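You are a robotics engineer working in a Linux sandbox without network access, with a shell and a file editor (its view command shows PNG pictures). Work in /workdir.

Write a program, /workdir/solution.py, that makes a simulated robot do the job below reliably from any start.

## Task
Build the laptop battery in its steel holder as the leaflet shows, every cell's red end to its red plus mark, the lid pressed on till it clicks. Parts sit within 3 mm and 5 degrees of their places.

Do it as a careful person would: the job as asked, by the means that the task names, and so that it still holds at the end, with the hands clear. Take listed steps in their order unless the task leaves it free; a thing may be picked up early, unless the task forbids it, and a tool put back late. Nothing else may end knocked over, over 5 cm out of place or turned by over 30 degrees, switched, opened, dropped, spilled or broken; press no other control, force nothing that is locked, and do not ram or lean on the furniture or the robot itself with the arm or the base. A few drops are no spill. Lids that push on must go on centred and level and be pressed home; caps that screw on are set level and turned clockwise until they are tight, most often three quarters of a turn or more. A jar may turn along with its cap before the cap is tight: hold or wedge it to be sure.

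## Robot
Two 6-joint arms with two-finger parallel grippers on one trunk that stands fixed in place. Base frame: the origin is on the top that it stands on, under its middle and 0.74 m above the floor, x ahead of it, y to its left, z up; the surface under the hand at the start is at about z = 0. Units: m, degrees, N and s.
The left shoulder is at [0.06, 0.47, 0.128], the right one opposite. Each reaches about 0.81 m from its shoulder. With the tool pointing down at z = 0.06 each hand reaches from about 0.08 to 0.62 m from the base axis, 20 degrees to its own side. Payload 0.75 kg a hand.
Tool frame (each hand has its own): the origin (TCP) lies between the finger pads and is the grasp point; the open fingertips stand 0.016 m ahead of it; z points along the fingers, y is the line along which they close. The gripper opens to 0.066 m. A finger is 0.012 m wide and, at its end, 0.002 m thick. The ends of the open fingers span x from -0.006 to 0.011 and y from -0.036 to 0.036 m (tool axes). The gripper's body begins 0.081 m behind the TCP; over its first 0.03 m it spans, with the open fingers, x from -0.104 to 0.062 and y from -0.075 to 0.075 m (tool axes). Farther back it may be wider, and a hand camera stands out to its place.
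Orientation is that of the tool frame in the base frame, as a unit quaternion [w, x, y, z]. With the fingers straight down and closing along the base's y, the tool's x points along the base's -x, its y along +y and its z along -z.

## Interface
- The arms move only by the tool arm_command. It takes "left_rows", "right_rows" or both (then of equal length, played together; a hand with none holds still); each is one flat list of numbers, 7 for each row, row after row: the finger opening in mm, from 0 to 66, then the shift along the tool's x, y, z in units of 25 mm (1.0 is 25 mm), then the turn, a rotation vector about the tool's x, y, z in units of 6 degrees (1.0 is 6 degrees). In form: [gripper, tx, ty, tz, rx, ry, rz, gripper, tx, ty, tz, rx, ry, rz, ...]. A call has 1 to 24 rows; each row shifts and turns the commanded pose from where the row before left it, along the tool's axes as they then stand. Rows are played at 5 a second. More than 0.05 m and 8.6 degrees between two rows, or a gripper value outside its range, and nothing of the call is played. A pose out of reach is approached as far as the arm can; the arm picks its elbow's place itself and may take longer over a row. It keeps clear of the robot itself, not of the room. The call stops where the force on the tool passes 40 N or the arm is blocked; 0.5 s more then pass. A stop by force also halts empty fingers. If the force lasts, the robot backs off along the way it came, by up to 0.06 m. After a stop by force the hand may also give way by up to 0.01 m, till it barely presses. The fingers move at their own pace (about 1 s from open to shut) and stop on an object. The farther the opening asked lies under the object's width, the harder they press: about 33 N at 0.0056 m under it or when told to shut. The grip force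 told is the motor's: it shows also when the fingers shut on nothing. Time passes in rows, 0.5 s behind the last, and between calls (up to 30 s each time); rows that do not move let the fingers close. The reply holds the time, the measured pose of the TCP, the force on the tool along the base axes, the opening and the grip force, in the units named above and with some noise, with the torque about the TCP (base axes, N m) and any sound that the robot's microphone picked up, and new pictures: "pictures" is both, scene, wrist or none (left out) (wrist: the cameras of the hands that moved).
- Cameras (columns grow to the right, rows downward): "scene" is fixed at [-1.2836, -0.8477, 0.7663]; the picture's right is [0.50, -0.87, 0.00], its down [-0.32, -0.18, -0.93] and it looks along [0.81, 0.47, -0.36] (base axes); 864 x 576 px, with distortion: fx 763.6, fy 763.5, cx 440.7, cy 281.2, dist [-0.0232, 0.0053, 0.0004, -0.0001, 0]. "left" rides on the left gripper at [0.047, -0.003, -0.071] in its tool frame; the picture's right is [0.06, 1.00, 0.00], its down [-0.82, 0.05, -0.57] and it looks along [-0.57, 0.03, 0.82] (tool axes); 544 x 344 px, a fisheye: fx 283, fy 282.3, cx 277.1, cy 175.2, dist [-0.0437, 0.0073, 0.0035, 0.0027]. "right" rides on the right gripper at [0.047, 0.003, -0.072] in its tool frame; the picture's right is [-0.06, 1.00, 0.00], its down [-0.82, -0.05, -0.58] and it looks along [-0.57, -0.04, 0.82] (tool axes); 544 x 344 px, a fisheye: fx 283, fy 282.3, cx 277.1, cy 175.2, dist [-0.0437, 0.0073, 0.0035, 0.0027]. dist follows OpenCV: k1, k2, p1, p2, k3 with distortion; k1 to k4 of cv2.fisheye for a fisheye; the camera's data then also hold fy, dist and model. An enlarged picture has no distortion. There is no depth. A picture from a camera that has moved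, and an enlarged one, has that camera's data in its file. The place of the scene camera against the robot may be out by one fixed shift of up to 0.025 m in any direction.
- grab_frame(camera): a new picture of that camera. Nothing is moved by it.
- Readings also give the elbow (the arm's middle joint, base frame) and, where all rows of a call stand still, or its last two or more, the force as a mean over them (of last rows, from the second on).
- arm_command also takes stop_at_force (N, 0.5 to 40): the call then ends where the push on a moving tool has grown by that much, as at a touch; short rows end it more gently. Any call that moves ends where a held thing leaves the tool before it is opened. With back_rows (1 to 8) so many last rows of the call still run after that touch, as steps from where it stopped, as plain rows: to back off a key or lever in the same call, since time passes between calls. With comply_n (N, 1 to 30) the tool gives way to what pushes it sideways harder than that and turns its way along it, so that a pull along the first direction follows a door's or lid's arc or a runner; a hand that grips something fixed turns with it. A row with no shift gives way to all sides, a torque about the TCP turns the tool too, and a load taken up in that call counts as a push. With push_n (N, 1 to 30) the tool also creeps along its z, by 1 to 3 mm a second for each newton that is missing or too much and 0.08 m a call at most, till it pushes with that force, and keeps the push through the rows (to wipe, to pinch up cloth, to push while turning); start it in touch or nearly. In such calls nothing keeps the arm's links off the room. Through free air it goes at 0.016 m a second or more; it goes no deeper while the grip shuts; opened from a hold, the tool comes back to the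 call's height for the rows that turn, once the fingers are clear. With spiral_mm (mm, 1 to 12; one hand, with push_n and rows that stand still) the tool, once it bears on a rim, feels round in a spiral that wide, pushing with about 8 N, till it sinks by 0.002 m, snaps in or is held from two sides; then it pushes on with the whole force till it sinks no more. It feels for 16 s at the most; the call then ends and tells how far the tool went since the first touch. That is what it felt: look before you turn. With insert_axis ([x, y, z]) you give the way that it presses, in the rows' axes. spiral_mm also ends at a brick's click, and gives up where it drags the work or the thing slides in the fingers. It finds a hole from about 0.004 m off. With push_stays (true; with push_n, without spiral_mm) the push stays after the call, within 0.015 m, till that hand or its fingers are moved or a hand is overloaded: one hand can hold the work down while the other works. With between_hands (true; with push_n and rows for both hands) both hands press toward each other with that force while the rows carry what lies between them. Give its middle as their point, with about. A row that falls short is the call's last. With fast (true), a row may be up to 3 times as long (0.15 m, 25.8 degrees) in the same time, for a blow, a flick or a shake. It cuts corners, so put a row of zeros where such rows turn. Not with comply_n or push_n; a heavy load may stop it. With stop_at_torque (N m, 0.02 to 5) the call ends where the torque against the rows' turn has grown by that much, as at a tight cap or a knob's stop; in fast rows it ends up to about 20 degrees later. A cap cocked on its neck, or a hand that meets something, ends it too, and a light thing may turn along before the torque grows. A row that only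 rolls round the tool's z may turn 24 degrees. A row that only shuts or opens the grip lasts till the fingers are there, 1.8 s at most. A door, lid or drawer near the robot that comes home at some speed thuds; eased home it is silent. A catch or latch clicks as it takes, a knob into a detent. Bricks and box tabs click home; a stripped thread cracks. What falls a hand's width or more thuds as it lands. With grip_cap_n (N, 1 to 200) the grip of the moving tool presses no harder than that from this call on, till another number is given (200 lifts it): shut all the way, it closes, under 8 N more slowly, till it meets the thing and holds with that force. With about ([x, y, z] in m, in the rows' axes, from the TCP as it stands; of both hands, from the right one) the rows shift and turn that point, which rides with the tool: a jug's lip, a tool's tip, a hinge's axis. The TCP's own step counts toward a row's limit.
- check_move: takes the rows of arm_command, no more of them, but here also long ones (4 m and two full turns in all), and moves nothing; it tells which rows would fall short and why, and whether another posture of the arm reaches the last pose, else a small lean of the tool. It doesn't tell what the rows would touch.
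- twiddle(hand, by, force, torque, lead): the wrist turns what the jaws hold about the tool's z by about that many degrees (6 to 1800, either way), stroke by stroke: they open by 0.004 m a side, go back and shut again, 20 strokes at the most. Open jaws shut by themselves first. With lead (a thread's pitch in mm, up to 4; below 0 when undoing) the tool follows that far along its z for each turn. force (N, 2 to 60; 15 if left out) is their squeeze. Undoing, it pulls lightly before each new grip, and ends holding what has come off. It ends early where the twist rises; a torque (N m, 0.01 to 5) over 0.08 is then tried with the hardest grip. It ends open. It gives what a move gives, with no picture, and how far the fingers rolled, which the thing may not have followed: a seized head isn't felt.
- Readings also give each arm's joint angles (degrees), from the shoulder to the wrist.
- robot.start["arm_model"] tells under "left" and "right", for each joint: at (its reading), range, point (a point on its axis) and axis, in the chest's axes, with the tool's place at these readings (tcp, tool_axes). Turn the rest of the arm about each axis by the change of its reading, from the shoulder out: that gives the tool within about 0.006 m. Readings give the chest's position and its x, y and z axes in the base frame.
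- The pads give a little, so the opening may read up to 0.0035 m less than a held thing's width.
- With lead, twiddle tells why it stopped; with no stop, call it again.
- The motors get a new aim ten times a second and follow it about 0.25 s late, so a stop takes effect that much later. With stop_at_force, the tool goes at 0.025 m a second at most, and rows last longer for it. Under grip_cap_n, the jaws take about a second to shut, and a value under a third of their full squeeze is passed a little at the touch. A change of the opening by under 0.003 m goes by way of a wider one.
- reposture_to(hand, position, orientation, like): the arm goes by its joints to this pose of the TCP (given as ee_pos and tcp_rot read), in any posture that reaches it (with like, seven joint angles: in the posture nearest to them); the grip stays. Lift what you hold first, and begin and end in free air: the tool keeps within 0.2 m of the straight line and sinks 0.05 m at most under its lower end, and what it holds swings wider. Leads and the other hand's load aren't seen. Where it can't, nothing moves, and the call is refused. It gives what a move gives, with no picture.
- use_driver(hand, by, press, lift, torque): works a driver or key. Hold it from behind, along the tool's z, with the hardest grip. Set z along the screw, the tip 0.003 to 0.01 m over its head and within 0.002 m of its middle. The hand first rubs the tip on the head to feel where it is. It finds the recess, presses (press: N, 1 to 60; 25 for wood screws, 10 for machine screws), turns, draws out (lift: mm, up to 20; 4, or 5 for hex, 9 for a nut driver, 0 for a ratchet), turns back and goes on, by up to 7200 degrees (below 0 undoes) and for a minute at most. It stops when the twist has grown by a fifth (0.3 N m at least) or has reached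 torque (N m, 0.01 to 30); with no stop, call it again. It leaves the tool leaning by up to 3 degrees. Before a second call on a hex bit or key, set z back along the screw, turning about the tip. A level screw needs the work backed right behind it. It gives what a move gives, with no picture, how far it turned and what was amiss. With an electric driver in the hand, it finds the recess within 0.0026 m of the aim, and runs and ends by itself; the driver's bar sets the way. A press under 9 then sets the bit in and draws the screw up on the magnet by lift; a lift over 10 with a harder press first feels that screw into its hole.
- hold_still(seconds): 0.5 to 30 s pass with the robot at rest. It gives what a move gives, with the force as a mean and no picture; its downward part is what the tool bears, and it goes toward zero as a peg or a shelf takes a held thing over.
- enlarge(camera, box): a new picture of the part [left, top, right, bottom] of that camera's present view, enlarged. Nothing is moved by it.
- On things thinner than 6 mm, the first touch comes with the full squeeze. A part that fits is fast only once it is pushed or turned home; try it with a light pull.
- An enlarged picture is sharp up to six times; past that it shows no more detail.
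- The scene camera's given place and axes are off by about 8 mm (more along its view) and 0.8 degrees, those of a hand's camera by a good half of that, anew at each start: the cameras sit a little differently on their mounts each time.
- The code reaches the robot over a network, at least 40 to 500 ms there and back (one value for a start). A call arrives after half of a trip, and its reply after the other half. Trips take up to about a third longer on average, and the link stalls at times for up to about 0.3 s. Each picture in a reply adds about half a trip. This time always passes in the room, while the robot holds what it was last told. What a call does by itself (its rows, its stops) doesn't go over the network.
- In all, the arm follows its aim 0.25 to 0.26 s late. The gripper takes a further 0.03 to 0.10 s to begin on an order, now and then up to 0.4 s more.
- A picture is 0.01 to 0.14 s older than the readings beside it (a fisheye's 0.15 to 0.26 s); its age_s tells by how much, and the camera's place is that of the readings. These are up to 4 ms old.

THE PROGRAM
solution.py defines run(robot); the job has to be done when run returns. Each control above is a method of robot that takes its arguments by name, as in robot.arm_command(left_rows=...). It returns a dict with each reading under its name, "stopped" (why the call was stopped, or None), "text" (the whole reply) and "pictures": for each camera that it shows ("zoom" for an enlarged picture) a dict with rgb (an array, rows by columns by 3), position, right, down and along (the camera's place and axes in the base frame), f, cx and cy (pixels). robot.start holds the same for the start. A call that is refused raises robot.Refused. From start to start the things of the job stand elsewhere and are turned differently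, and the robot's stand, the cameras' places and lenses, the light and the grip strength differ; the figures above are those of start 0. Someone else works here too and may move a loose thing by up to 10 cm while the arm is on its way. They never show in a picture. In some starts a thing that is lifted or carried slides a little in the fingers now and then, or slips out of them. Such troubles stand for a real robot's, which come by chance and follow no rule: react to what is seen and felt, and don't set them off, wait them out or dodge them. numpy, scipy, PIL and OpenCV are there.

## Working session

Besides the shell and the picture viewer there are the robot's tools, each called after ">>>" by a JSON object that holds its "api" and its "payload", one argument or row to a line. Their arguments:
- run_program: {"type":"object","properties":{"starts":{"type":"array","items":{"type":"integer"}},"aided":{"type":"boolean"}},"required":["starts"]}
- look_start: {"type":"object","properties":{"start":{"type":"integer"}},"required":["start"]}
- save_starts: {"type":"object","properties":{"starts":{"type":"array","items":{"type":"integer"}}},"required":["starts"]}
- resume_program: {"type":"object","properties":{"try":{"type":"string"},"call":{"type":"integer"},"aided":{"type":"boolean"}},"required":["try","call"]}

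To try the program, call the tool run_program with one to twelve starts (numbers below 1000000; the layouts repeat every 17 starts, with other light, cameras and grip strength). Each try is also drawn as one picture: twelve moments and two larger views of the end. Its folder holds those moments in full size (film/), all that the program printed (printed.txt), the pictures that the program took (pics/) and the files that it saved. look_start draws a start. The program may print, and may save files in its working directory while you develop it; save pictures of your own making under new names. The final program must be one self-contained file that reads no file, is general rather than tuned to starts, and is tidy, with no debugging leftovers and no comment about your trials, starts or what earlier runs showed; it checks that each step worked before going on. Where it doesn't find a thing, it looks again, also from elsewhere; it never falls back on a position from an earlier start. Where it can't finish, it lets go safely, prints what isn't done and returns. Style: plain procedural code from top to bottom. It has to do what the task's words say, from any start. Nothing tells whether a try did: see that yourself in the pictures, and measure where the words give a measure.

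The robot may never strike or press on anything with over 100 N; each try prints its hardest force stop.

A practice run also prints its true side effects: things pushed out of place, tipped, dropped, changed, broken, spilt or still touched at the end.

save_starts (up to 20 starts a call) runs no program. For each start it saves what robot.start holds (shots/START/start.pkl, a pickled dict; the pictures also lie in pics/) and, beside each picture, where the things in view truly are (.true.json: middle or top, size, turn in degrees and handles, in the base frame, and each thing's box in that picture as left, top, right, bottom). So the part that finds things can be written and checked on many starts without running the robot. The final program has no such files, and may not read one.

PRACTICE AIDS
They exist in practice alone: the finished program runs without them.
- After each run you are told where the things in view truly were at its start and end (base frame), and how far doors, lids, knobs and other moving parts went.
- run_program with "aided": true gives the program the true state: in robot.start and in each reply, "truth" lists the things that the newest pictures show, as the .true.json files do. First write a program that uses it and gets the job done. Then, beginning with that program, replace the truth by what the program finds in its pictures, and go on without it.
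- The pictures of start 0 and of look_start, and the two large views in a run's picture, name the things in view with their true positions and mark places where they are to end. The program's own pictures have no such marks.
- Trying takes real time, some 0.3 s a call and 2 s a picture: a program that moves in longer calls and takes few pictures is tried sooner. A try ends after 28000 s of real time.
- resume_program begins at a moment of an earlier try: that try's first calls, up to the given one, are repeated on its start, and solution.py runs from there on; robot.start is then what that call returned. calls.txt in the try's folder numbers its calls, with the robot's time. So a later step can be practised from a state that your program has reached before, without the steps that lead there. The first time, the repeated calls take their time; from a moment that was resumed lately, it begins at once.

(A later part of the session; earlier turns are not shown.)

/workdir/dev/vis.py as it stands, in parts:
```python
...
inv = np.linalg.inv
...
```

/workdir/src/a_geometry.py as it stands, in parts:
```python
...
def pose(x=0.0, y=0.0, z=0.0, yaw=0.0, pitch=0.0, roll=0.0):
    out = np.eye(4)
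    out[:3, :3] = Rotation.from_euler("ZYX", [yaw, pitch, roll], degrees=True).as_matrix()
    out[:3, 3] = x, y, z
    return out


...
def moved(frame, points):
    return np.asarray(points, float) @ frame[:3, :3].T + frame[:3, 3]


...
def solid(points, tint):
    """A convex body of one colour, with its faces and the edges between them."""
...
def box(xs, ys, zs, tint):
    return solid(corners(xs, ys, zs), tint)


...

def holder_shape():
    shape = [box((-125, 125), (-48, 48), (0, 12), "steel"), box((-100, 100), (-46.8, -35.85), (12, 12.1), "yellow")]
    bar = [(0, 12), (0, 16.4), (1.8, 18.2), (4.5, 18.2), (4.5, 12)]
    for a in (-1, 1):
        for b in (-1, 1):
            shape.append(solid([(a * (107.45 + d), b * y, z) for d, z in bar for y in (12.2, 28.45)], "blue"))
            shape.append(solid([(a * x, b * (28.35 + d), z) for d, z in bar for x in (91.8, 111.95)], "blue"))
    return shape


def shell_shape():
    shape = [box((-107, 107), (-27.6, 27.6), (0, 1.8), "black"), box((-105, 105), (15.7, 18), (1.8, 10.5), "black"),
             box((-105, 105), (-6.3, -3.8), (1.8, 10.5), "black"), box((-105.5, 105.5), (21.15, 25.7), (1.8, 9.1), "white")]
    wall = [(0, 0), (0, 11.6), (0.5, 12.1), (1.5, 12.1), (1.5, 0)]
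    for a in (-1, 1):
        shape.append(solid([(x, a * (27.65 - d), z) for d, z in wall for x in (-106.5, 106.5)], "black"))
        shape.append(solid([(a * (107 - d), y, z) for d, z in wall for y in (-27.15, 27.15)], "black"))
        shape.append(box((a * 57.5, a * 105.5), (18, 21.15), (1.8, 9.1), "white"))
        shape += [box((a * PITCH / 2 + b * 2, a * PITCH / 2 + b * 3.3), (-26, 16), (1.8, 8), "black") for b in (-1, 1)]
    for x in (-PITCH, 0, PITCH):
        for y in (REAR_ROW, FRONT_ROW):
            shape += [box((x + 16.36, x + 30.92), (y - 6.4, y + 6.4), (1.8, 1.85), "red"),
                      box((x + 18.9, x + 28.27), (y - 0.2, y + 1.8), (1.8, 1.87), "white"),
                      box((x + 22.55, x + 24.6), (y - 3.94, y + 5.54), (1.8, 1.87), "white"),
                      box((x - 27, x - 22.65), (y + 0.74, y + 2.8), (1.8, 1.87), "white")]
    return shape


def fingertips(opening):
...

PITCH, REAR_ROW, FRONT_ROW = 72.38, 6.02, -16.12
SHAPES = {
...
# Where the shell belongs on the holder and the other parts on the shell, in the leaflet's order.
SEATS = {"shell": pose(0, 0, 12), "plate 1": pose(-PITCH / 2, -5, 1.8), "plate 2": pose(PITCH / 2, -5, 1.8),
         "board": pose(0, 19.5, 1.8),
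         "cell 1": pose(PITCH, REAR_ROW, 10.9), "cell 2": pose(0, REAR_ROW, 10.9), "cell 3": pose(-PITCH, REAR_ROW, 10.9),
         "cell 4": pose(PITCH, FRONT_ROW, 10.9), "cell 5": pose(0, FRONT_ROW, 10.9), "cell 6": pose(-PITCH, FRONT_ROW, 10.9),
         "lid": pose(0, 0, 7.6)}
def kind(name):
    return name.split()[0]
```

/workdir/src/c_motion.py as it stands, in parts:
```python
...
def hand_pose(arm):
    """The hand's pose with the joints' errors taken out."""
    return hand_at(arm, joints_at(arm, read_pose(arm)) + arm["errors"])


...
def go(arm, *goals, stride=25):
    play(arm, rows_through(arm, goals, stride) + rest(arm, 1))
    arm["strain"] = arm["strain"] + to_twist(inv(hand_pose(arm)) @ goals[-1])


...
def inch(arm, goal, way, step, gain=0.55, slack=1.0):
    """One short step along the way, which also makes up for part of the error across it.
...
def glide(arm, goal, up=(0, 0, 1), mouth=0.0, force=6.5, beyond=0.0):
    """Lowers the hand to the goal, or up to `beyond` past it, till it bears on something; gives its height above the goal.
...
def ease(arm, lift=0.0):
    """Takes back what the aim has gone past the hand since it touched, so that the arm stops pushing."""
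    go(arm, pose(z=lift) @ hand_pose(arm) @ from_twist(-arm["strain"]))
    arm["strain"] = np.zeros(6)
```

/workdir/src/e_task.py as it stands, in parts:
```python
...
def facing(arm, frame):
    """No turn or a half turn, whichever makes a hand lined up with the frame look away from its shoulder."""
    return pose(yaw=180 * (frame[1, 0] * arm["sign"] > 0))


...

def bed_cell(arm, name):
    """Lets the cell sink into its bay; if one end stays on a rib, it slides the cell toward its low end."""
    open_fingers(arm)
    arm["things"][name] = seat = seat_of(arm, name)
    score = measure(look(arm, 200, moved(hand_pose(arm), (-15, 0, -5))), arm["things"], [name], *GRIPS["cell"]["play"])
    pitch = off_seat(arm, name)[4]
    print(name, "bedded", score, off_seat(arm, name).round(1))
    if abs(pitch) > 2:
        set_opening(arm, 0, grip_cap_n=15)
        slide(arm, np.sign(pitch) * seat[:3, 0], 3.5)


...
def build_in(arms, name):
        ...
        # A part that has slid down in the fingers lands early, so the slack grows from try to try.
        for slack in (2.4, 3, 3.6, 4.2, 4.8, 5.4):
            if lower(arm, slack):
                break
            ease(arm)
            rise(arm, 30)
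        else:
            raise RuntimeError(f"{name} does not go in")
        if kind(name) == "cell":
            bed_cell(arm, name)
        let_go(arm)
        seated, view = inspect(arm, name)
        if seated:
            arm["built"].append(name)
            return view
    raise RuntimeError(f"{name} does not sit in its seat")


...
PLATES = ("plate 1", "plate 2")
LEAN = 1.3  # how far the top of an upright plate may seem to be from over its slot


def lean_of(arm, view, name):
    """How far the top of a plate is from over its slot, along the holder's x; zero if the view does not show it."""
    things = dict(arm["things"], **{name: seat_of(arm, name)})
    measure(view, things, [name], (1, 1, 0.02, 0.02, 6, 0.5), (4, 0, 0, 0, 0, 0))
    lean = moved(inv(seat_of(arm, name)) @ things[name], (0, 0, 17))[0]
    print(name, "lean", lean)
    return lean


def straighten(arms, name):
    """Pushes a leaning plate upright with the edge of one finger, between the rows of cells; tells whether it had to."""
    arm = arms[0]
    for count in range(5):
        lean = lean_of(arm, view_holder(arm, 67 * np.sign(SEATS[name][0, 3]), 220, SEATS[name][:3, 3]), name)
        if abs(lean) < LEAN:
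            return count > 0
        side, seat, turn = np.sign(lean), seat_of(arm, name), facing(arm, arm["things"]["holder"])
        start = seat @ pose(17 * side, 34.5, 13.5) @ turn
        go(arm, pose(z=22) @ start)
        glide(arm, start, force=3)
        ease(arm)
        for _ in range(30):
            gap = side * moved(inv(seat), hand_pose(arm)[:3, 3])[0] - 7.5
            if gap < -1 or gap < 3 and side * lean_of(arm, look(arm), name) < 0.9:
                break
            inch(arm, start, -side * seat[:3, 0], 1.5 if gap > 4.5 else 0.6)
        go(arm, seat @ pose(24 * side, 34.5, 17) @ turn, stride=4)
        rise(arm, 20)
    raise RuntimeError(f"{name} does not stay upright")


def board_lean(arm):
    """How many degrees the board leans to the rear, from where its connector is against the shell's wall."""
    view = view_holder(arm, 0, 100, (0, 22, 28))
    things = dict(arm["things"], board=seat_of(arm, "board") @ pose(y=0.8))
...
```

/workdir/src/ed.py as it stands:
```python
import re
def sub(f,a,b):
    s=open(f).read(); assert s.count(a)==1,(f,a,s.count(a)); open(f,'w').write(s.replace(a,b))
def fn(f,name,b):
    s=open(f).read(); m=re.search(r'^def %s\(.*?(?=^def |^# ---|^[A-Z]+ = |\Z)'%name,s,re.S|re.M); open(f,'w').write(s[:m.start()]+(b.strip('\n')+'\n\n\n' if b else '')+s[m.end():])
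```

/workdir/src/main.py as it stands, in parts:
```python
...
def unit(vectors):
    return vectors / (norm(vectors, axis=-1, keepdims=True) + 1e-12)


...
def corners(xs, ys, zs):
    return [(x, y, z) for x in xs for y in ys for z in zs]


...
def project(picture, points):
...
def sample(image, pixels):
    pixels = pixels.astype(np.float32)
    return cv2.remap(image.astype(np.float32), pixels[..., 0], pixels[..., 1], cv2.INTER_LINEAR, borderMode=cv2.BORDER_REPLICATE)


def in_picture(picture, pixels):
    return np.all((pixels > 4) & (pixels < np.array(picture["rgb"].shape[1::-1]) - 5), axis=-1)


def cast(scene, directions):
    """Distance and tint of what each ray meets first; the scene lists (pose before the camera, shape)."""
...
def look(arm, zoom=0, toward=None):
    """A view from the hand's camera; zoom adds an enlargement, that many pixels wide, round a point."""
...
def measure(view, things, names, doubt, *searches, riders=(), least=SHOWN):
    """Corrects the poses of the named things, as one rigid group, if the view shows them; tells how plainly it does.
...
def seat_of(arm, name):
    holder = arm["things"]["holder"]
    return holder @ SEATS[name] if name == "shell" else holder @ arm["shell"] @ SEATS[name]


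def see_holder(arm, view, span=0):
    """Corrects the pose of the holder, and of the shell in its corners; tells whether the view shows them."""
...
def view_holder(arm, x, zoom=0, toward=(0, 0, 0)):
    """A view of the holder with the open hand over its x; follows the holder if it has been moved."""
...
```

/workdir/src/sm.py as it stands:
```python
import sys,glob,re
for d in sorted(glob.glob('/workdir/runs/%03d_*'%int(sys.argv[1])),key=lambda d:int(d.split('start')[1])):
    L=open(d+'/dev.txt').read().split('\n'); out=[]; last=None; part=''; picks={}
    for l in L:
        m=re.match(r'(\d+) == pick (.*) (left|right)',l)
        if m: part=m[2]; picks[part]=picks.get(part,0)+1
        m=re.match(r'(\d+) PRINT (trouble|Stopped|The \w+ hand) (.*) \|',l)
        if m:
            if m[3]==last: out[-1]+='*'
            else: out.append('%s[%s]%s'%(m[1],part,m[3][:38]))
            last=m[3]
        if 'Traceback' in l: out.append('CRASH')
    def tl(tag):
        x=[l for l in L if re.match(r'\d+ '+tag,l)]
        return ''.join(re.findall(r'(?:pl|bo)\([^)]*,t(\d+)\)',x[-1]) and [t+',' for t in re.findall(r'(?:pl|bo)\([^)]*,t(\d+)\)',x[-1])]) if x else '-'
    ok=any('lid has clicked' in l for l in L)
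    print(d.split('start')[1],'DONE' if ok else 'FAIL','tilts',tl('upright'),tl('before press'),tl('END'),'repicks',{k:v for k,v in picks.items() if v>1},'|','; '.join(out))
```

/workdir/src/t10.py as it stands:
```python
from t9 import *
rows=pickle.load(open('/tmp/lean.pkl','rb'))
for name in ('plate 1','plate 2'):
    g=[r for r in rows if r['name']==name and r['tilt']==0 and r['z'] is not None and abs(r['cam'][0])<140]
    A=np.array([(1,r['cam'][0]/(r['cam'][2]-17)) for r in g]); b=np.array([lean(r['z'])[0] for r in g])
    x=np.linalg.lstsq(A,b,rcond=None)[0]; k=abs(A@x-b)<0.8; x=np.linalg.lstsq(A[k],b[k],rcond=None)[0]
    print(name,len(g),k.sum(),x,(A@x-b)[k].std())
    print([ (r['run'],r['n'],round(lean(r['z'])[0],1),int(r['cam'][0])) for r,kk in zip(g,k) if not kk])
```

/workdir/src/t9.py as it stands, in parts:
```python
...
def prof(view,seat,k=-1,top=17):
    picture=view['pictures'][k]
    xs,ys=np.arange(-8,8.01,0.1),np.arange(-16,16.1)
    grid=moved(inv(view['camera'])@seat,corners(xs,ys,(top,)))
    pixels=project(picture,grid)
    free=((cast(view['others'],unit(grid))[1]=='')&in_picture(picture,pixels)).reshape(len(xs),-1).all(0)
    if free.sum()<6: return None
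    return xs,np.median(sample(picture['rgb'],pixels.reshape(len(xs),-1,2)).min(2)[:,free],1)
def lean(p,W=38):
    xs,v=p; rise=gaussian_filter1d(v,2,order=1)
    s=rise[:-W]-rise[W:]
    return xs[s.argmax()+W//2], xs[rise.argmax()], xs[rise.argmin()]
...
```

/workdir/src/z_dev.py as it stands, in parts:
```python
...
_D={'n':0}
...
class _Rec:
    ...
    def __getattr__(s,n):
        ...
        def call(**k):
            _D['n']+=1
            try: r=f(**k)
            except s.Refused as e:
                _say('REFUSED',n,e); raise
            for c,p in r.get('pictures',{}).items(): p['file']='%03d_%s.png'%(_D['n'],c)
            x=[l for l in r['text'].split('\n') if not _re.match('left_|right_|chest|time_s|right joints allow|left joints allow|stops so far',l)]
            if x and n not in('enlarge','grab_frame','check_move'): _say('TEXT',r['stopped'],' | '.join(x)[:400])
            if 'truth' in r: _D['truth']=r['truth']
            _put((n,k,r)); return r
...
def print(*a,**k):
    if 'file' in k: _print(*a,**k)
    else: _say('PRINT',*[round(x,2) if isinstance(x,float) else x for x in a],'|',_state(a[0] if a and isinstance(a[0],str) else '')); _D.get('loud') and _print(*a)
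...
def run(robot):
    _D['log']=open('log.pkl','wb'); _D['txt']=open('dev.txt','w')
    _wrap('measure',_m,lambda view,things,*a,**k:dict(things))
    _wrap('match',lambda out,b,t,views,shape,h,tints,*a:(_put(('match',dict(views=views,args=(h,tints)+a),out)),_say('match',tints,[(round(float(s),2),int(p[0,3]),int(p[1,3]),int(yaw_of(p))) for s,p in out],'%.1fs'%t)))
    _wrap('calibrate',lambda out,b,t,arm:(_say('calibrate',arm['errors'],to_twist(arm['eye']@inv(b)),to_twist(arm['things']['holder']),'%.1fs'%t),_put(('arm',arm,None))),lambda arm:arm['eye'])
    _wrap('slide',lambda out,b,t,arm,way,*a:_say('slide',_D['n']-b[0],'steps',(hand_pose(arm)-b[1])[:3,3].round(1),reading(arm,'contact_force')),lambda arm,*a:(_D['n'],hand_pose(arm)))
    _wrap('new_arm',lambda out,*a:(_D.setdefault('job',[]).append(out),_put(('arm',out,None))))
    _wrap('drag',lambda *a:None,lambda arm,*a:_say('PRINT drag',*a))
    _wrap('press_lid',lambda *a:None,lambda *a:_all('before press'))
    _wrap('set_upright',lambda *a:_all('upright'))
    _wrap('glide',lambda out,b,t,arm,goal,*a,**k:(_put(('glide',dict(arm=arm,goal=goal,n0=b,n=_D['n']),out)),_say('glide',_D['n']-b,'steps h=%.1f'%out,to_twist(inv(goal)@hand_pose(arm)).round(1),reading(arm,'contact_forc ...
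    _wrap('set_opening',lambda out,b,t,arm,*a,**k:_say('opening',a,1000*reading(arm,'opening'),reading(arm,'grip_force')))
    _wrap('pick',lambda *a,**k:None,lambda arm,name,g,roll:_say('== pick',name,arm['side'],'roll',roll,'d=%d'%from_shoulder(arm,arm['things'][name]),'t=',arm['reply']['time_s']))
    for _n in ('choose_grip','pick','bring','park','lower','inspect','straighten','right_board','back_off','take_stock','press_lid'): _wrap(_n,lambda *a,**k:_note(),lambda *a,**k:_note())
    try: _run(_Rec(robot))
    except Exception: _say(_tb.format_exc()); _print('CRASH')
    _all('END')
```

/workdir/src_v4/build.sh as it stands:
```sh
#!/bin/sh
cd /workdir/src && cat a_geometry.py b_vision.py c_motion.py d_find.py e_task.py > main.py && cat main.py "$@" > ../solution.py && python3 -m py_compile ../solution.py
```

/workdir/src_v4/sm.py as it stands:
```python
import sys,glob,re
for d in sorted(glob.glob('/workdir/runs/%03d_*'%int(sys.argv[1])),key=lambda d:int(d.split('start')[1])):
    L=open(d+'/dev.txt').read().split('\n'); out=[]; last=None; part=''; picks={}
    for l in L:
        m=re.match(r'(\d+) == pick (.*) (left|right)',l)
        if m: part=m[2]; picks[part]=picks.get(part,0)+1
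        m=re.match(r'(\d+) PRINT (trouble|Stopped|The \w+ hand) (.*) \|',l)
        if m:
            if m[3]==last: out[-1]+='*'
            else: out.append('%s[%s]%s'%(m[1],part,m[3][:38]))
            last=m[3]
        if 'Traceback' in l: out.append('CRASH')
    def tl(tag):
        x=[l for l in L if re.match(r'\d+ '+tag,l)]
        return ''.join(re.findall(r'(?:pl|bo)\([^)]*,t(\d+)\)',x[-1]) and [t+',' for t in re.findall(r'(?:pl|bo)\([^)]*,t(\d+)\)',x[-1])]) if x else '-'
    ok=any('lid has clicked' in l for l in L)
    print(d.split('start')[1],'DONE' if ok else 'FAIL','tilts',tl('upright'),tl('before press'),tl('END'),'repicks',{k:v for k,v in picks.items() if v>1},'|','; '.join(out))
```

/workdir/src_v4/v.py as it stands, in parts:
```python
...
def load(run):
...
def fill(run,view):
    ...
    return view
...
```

```bash
cd /workdir && cp -r src src_v5 && cd src && python3 - <<'EOF'
from ed import *
fn('a_geometry.py','holder_shape','''
def holder_shape():
    shape = [box((-125, 125), (-48, 48), (0, 12), "steel"), box((-99.7, 99.7), (-46.95, -36.05), (12, 12.1), "yellow")]
    bar = [(0, 12), (0, 16.2), (1.9, 18.3), (4.6, 18.3), (4.6, 12)]
    for a in (-1, 1):
        for b in (-1, 1):
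            shape.append(solid([(a * (107.8 + d), b * y, z) for d, z in bar for y in (12.3, 28.4)], "blue"))
            shape.append(solid([(a * x, b * (28.3 + d), z) for d, z in bar for x in (91.6, 112.4)], "blue"))
    return shape
''')
fn('a_geometry.py','shell_shape','''
def shell_shape():
    shape = [box((-106.9, 106.9), (-27.45, 27.45), (0, 2), "black"), box((-105, 105), (15.7, 17.8), (2, 10.5), "black"),
             box((-105, 105), (-6.3, -3.8), (2, 10.5), "black"), box((-105.1, 105.1), (20.45, 25.65), (2, 9.2), "white")]
    wall = [(0, 0), (0, 11.6), (0.5, 12.1), (1.5, 12.1), (1.5, 0)]
    for a in (-1, 1):
        shape.append(solid([(x, a * (27.5 - d), z) for d, z in wall for x in (-106.4, 106.4)], "black"))
        shape.append(solid([(a * (106.9 - d), y, z) for d, z in wall for y in (-27, 27)], "black"))
        shape.append(box((a * 57.1, a * 105.1), (17.8, 20.45), (2, 9.2), "white"))
        shape += [box((a * PITCH / 2 + b * 2.1, a * PITCH / 2 + b * 3), (-26, 16), (2, 8), "black") for b in (-1, 1)]
    for x in (-PITCH, 0, PITCH):
        for y in (REAR_ROW, FRONT_ROW):
            shape += [box((x + 15.5, x + 30.1), (y - 6.4, y + 6.45), (2, 2.03), "red"),
                      box((x + 18.05, x + 27.45), (y - 0.25, y + 1.85), (2, 2.05), "white"),
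                      box((x + 21.7, x + 23.8), (y - 3.95, y + 5.6), (2, 2.05), "white"),
                      box((x - 27.5, x - 23.15), (y + 0.7, y + 2.85), (2, 2.05), "white")]
    return shape
''')
sub('a_geometry.py','72.38, 6.02, -16.12','71.9, 6.0, -16.0')
s=open('a_geometry.py').read().replace('-5, 1.8)','-5, 2)').replace('_ROW, 10.9)','_ROW, 11)').replace('pose(0, 19.5, 1.8)','pose(0, 19.4, 2)')
open('a_geometry.py','w').write(s)
EOF
./build.sh z_dev.py
cat > t9b.py <<'EOF'
from t9 import *
rows=[]; BL=[]
for run in ['26:%d'%s for s in (17,18,19,21,22,23,26,27,28)]+['30:22','30:23','30:25','30:26','27:18','28:18']:
    L=load(run); T=None; cnt=0; shell=SEATS['shell']; built=None
    for t,k,r in L:
        if isinstance(r,dict) and 'truth' in r: T=r['truth']
        if t=='measure' and k['names']==['shell'] and k['doubt'][0]==0.7: built=['shell']+k['riders']
        isp=t=='measure' and k['names'][0][:5]=='plate' and tuple(k['doubt'])==(1,1,0.02,0.02,6,0.5)
        isb=t=='measure' and k['names'][0]=='board' and tuple(k['doubt'])==(2, 1, 0.01, 0.01, 0.01, 0.3)
        if isp or isb:
            cnt+=isp
            if isp and cnt>30: continue
            name=k['names'][0]; fill(run,k['view'])
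            arm=dict(built=built,things=dict(k['things']),shell=shell)
            if not see_holder(arm,k['view'],3): print('no holder',run,k['n']); continue
            shell=arm['shell']; seat=seat_of(arm,name)
            sh=[x for x in T if 'shell' in x['name']]; tilt=-1; ty=None
            if sh:
                S=pose(*1000*np.array(sh[0]['centre']),sh[0]['yaw'])
                for x in T:
                    q=moved(inv(S),1000*np.array(x['centre']))
                    if kind(name) in x['name'] and norm(q[:2]-SEATS[name][:2,3])<14: tilt=x['tilt']; ty=q[1]
            if isb:
                things=dict(arm['things'],board=seat@pose(y=.8)); sc=measure(k['view'],things,['board'],k['doubt'],*k['spans'])
                BL.append((tilt,(inv(things['shell'])@things['board'])[1,3],ty or 0,sc)); continue
            cam=moved(inv(seat),k['view']['camera'][:3,3])
            rows.append(dict(run=run,n=k['n'],name=name,tilt=tilt,cam=cam,z=prof(k['view'],seat) if len(k['view']['pictures'])>1 else None,w=prof(k['view'],seat,0),np=len(k['view']['pictures']),sx=shell[0,3]))
pickle.dump(rows,open('/tmp/lean.pkl','wb'))
BL=np.array(BL)
for t in np.unique(BL[:,0]): k=BL[:,0]==t; print(t,k.sum(),BL[k,1:].mean(0),BL[k,1].std())
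EOF
time python3 -W ignore t9b.py; python3 -W ignore t10.py
```

```text
no holder 27:18 254
0.0 6 [19.59 21.7   0.86] 0.022527589268320748
1.0 5 [19.75 21.72  0.85] 0.02857630696452895
2.0 5 [19.92 21.63  0.81] 0.045539867738274745
3.0 5 [20.04 22.04  0.8 ] 0.037946936329314944
4.0 5 [20.18 21.57  0.75] 0.04855162841188628
5.0 3 [20.39 21.9   0.68] 0.08093603634187478
6.0 2 [20.58 21.87  0.74] 0.12373509725684073
7.0 25 [20.59 21.84  0.64] 0.09260855164944981
plate 1 60 58 [-0.02  0.48] 0.24307243008396234
[('26:18', 761, np.float64(-1.6), -119), ('26:21', 912, np.float64(0.7), -120)]
plate 2 69 65 [0.04 0.6 ] 0.22781528018759523
[('26:19', 244, np.float64(-1.2), 82), ('26:28', 842, np.float64(-1.6), -117), ('26:28', 845, np.float64(1.4), -10), ('30:23', 644, np.float64(-1.9), -121)]
real	4m26.674s
user	4m19.906s
sys	0m0.865s
```

```bash
cd /workdir/src && cat lay.py; python3 -W ignore lay.py | cut -c1-220; python3 sm.py 26 | cut -c1-300
```

```text
from v import *
import json
for s in range(17):
    T=json.load(open('/workdir/shots/%d/pics/000_scene.true.json'%s))['things']
    for c in ('left','right'):
        for x in json.load(open('/workdir/shots/%d/pics/000_%s.true.json'%(s,c)))['things']:
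            if not any(x['centre']==y['centre'] for y in T): T.append(x)
    out=[]
    for x in T:
        p=1000*np.array(x['centre']); sh=np.array([60,470*np.sign(p[1]),p[2]]); q=moved(inv(pose(*p,x['yaw'])),sh)
        if 'lithium' in x['name'] and norm(q)<175: out.append('c(%d,%d)'%(abs(q[0]),abs(q[1])))
        if ('shell' in x['name'] or 'lid' in x['name'] or 'board' in x['name']) and norm(q)<215: out.append('%s(%d,%d)'%(x['name'].split()[-1],abs(q[0]),abs(q[1])))
        if 'leaf' in x['name']: out.append('leaf(%d,%d,%d)'%(*p[:2],x['yaw']))
        if 'holder' in x['name']: out.append('hold(%d,%d,%d)'%(*p[:2],x['yaw']))
    print(s,*out)
0 hold(151,20,-74) shell(197,68) c(11,141) leaf(415,-91,-102)
1 hold(178,-45,78) c(106,134) c(6,133)
2 hold(138,7,-99) shell(186,73) board(146,138) c(44,127) lid(194,27) leaf(355,-67,-87)
3 hold(142,8,-76) c(42,141) lid(189,26) leaf(387,-50,-85)
4 hold(145,18,-74) shell(202,42) c(90,108) lid(180,39) leaf(438,-34,-99)
5 hold(129,31,-89) shell(170,55) board(169,122) c(60,125) c(39,125)
6 hold(122,22,-88) shell(192,24) board(147,117) c(22,132) c(78,132)
7 hold(147,21,-71) c(41,161) leaf(411,-115,-78)
8 hold(152,14,-96) shell(186,73) c(19,133) c(79,133) lid(186,23) leaf(407,-81,-91)
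9 hold(165,-52,113) c(92,121) c(7,121) c(7,172)
10 hold(157,23,-81) c(1,157) leaf(398,121,-100)
11 hold(143,21,-101) shell(173,92) board(125,152) c(30,135) c(70,134)
12 hold(142,12,-103) shell(187,38) c(18,172) lid(182,26) leaf(411,56,-83)
13 hold(149,19,-102) board(116,152) c(17,134) lid(174,34) leaf(415,-46,-72)
14 hold(150,-2,-70) shell(195,82) board(89,182) c(34,168) lid(190,33) leaf(410,28,-91)
15 hold(157,24,-72) c(87,150) c(12,152) leaf(407,-66,-83)
16 hold(158,19,-114) board(131,145) c(49,136) lid(203,15) leaf(440,-13,-95)
17 DONE tilts 0,0,1, 0,0,6, 0,0,7, repicks {'cell 1': 2, 'cell 6': 2} | 296[cell 1]cell 1 is out of reach; 660[cell 6]stopped in row 7 (left hand): the held; 981[cell 6]the board does not stay upright
18 DONE tilts 0,0,3, 0,0,3, 0,0,5, repicks {'cell 5': 2} | 604[cell 5]cell 5 is out of reach
19 DONE tilts 0,0,2, 0,0,3, 0,0,5, repicks {'shell': 2, 'board': 2, 'cell 1': 2, 'cell 4': 2, 'cell 5': 2} | 65[shell]shell is not where it was seen; 275[board]board is not where it was seen; 343[cell 1]cell 1 is not where it was seen; 567[cell 4]stopped in row 1 (left hand): the held; 674[cell 5]st
20 FAIL tilts - - 0, repicks {'shell': 3} | 80[shell]stopped in row 6 (right hand): the hel; 87[shell]shell is not where it was seen; 334[plate 2]plate 2 does not go in*****
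21 DONE tilts 0,0,2, 0,0,4, 0,0,6, repicks {'cell 4': 2} | 261[plate 2]plate 2 does not go in*; 922[cell 4]cell 4 is not where it was seen
22 FAIL tilts - - 0, repicks {'shell': 3, 'plate 2': 5} | 80[shell]stopped in row 11 (right hand): the he; 141[shell]stopped in row 2 (right hand): the hel; 434[plate 2]plate 2 does not go in; 435[plate 2]stopped in row 4 (right hand): the hel; 473[plate 2]plate 2 was not gripped; 492[plate 2]plate 
23 FAIL tilts - - 0,0,7, repicks {'cell 6': 6} | 618[cell 6]cell 6 is out of reach*****
24 FAIL tilts - -  repicks {} | 203[plate 1]plate 1 does not go in*****
25 FAIL tilts - -  repicks {'shell': 6} | 59[shell]shell is not where it was seen*; 167[shell]shell was not gripped***
26 FAIL tilts - - 7,0,7, repicks {'cell 5': 6} | 627[cell 5]cell 5 is out of reach*****
27 FAIL tilts - - 0,0,1, repicks {'cell 1': 6} | 304[cell 1]stopped in row 1 (left hand): the held; 333[cell 1]cell 1 was not gripped****
28 DONE tilts 0,0,2, 5,0,7, 5,0,7, repicks {'cell 2': 4, 'cell 5': 2} | 420[cell 2]stopped in row 10 (left hand): the hel; 455[cell 2]stopped in row 5 (left hand): the held*; 749[cell 5]cell 5 is out of reach; 1224[cell 6]the board does not stay upright
```

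```bash
cd /workdir/src && python3 - <<'EOF'
from ed import *
f='e_task.py'
fn(f,'bed_cell','')
sub(f,'''        if kind(name) == "cell":
            bed_cell(arm, name)
''','')
sub(f,'LEAN = 1.3','LEAN = 0.8')
fn(f,'lean_of','''
def lean_of(arm, view, name):
    """How far the bright top of a plate is from over its slot, along the holder's x; zero if the view does not show it well."""
    picture, frame = view["pictures"][0], inv(view["camera"]) @ seat_of(arm, name)
    xs, width = np.arange(-8, 8, 0.1), 38
    points = moved(frame, corners(xs, range(-16, 17), (16.45,)))
    pixels = project(picture, points)
    free = (in_picture(picture, pixels) & (cast(view["others"], unit(points))[1] == "")).reshape(len(xs), -1).all(0)
    if free.sum() < 6 or abs(inv(frame)[0, 3]) > 105:
        return 0.0
    whiteness = np.median(sample(picture["rgb"], pixels.reshape(len(xs), -1, 2)).min(2)[:, free], 1)
    rise = gaussian_filter1d(whiteness, 2, order=1)
    lean = xs[np.argmax(rise[:-width] - rise[width:]) + width // 2]
    print(name, "lean", lean)
    return lean
''')
fn(f,'straighten','''
def straighten(arms, name):
    """Pushes a leaning plate upright with the edge of one finger, between the rows of cells; tells whether it had to."""
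    arm = arms[0]
    turn = facing(arm, arm["things"]["holder"])
    for count in range(4):
        lean = lean_of(arm, view_holder(arm, SEATS[name][0, 3] + 20 * turn[0, 0], 220, SEATS[name][:3, 3]), name)
        if abs(lean) < LEAN:
            return count > 0
        side, seat = np.sign(lean), seat_of(arm, name)
        start = seat @ pose(17 * side, 34.5, 13.5) @ turn
        go(arm, pose(z=22) @ start)
        glide(arm, start, force=3)
        ease(arm)
        for _ in range(30):
            gap = side * moved(inv(seat), hand_pose(arm)[:3, 3])[0] - 7.5
            if gap < 3.5:
                view = look(arm)
                if gap < -1.5 or see_holder(arm, view) and side * lean_of(arm, view, name) < 0.5:
                    break
            inch(arm, start, -side * seat[:3, 0], 1.5 if gap > 4.5 else 0.6)
        go(arm, seat @ pose(24 * side, 34.5, 17) @ turn, stride=4)
        rise(arm, 20)
    raise RuntimeError(f"{name} does not stay upright")
''')
sub('z_dev.py',"            _D['n']+=1\n","            _D['n']+=1\n            if _D['n']>1700: raise ValueError('too long')\n")
EOF
./build.sh z_dev.py
```

```text
(no output)
```

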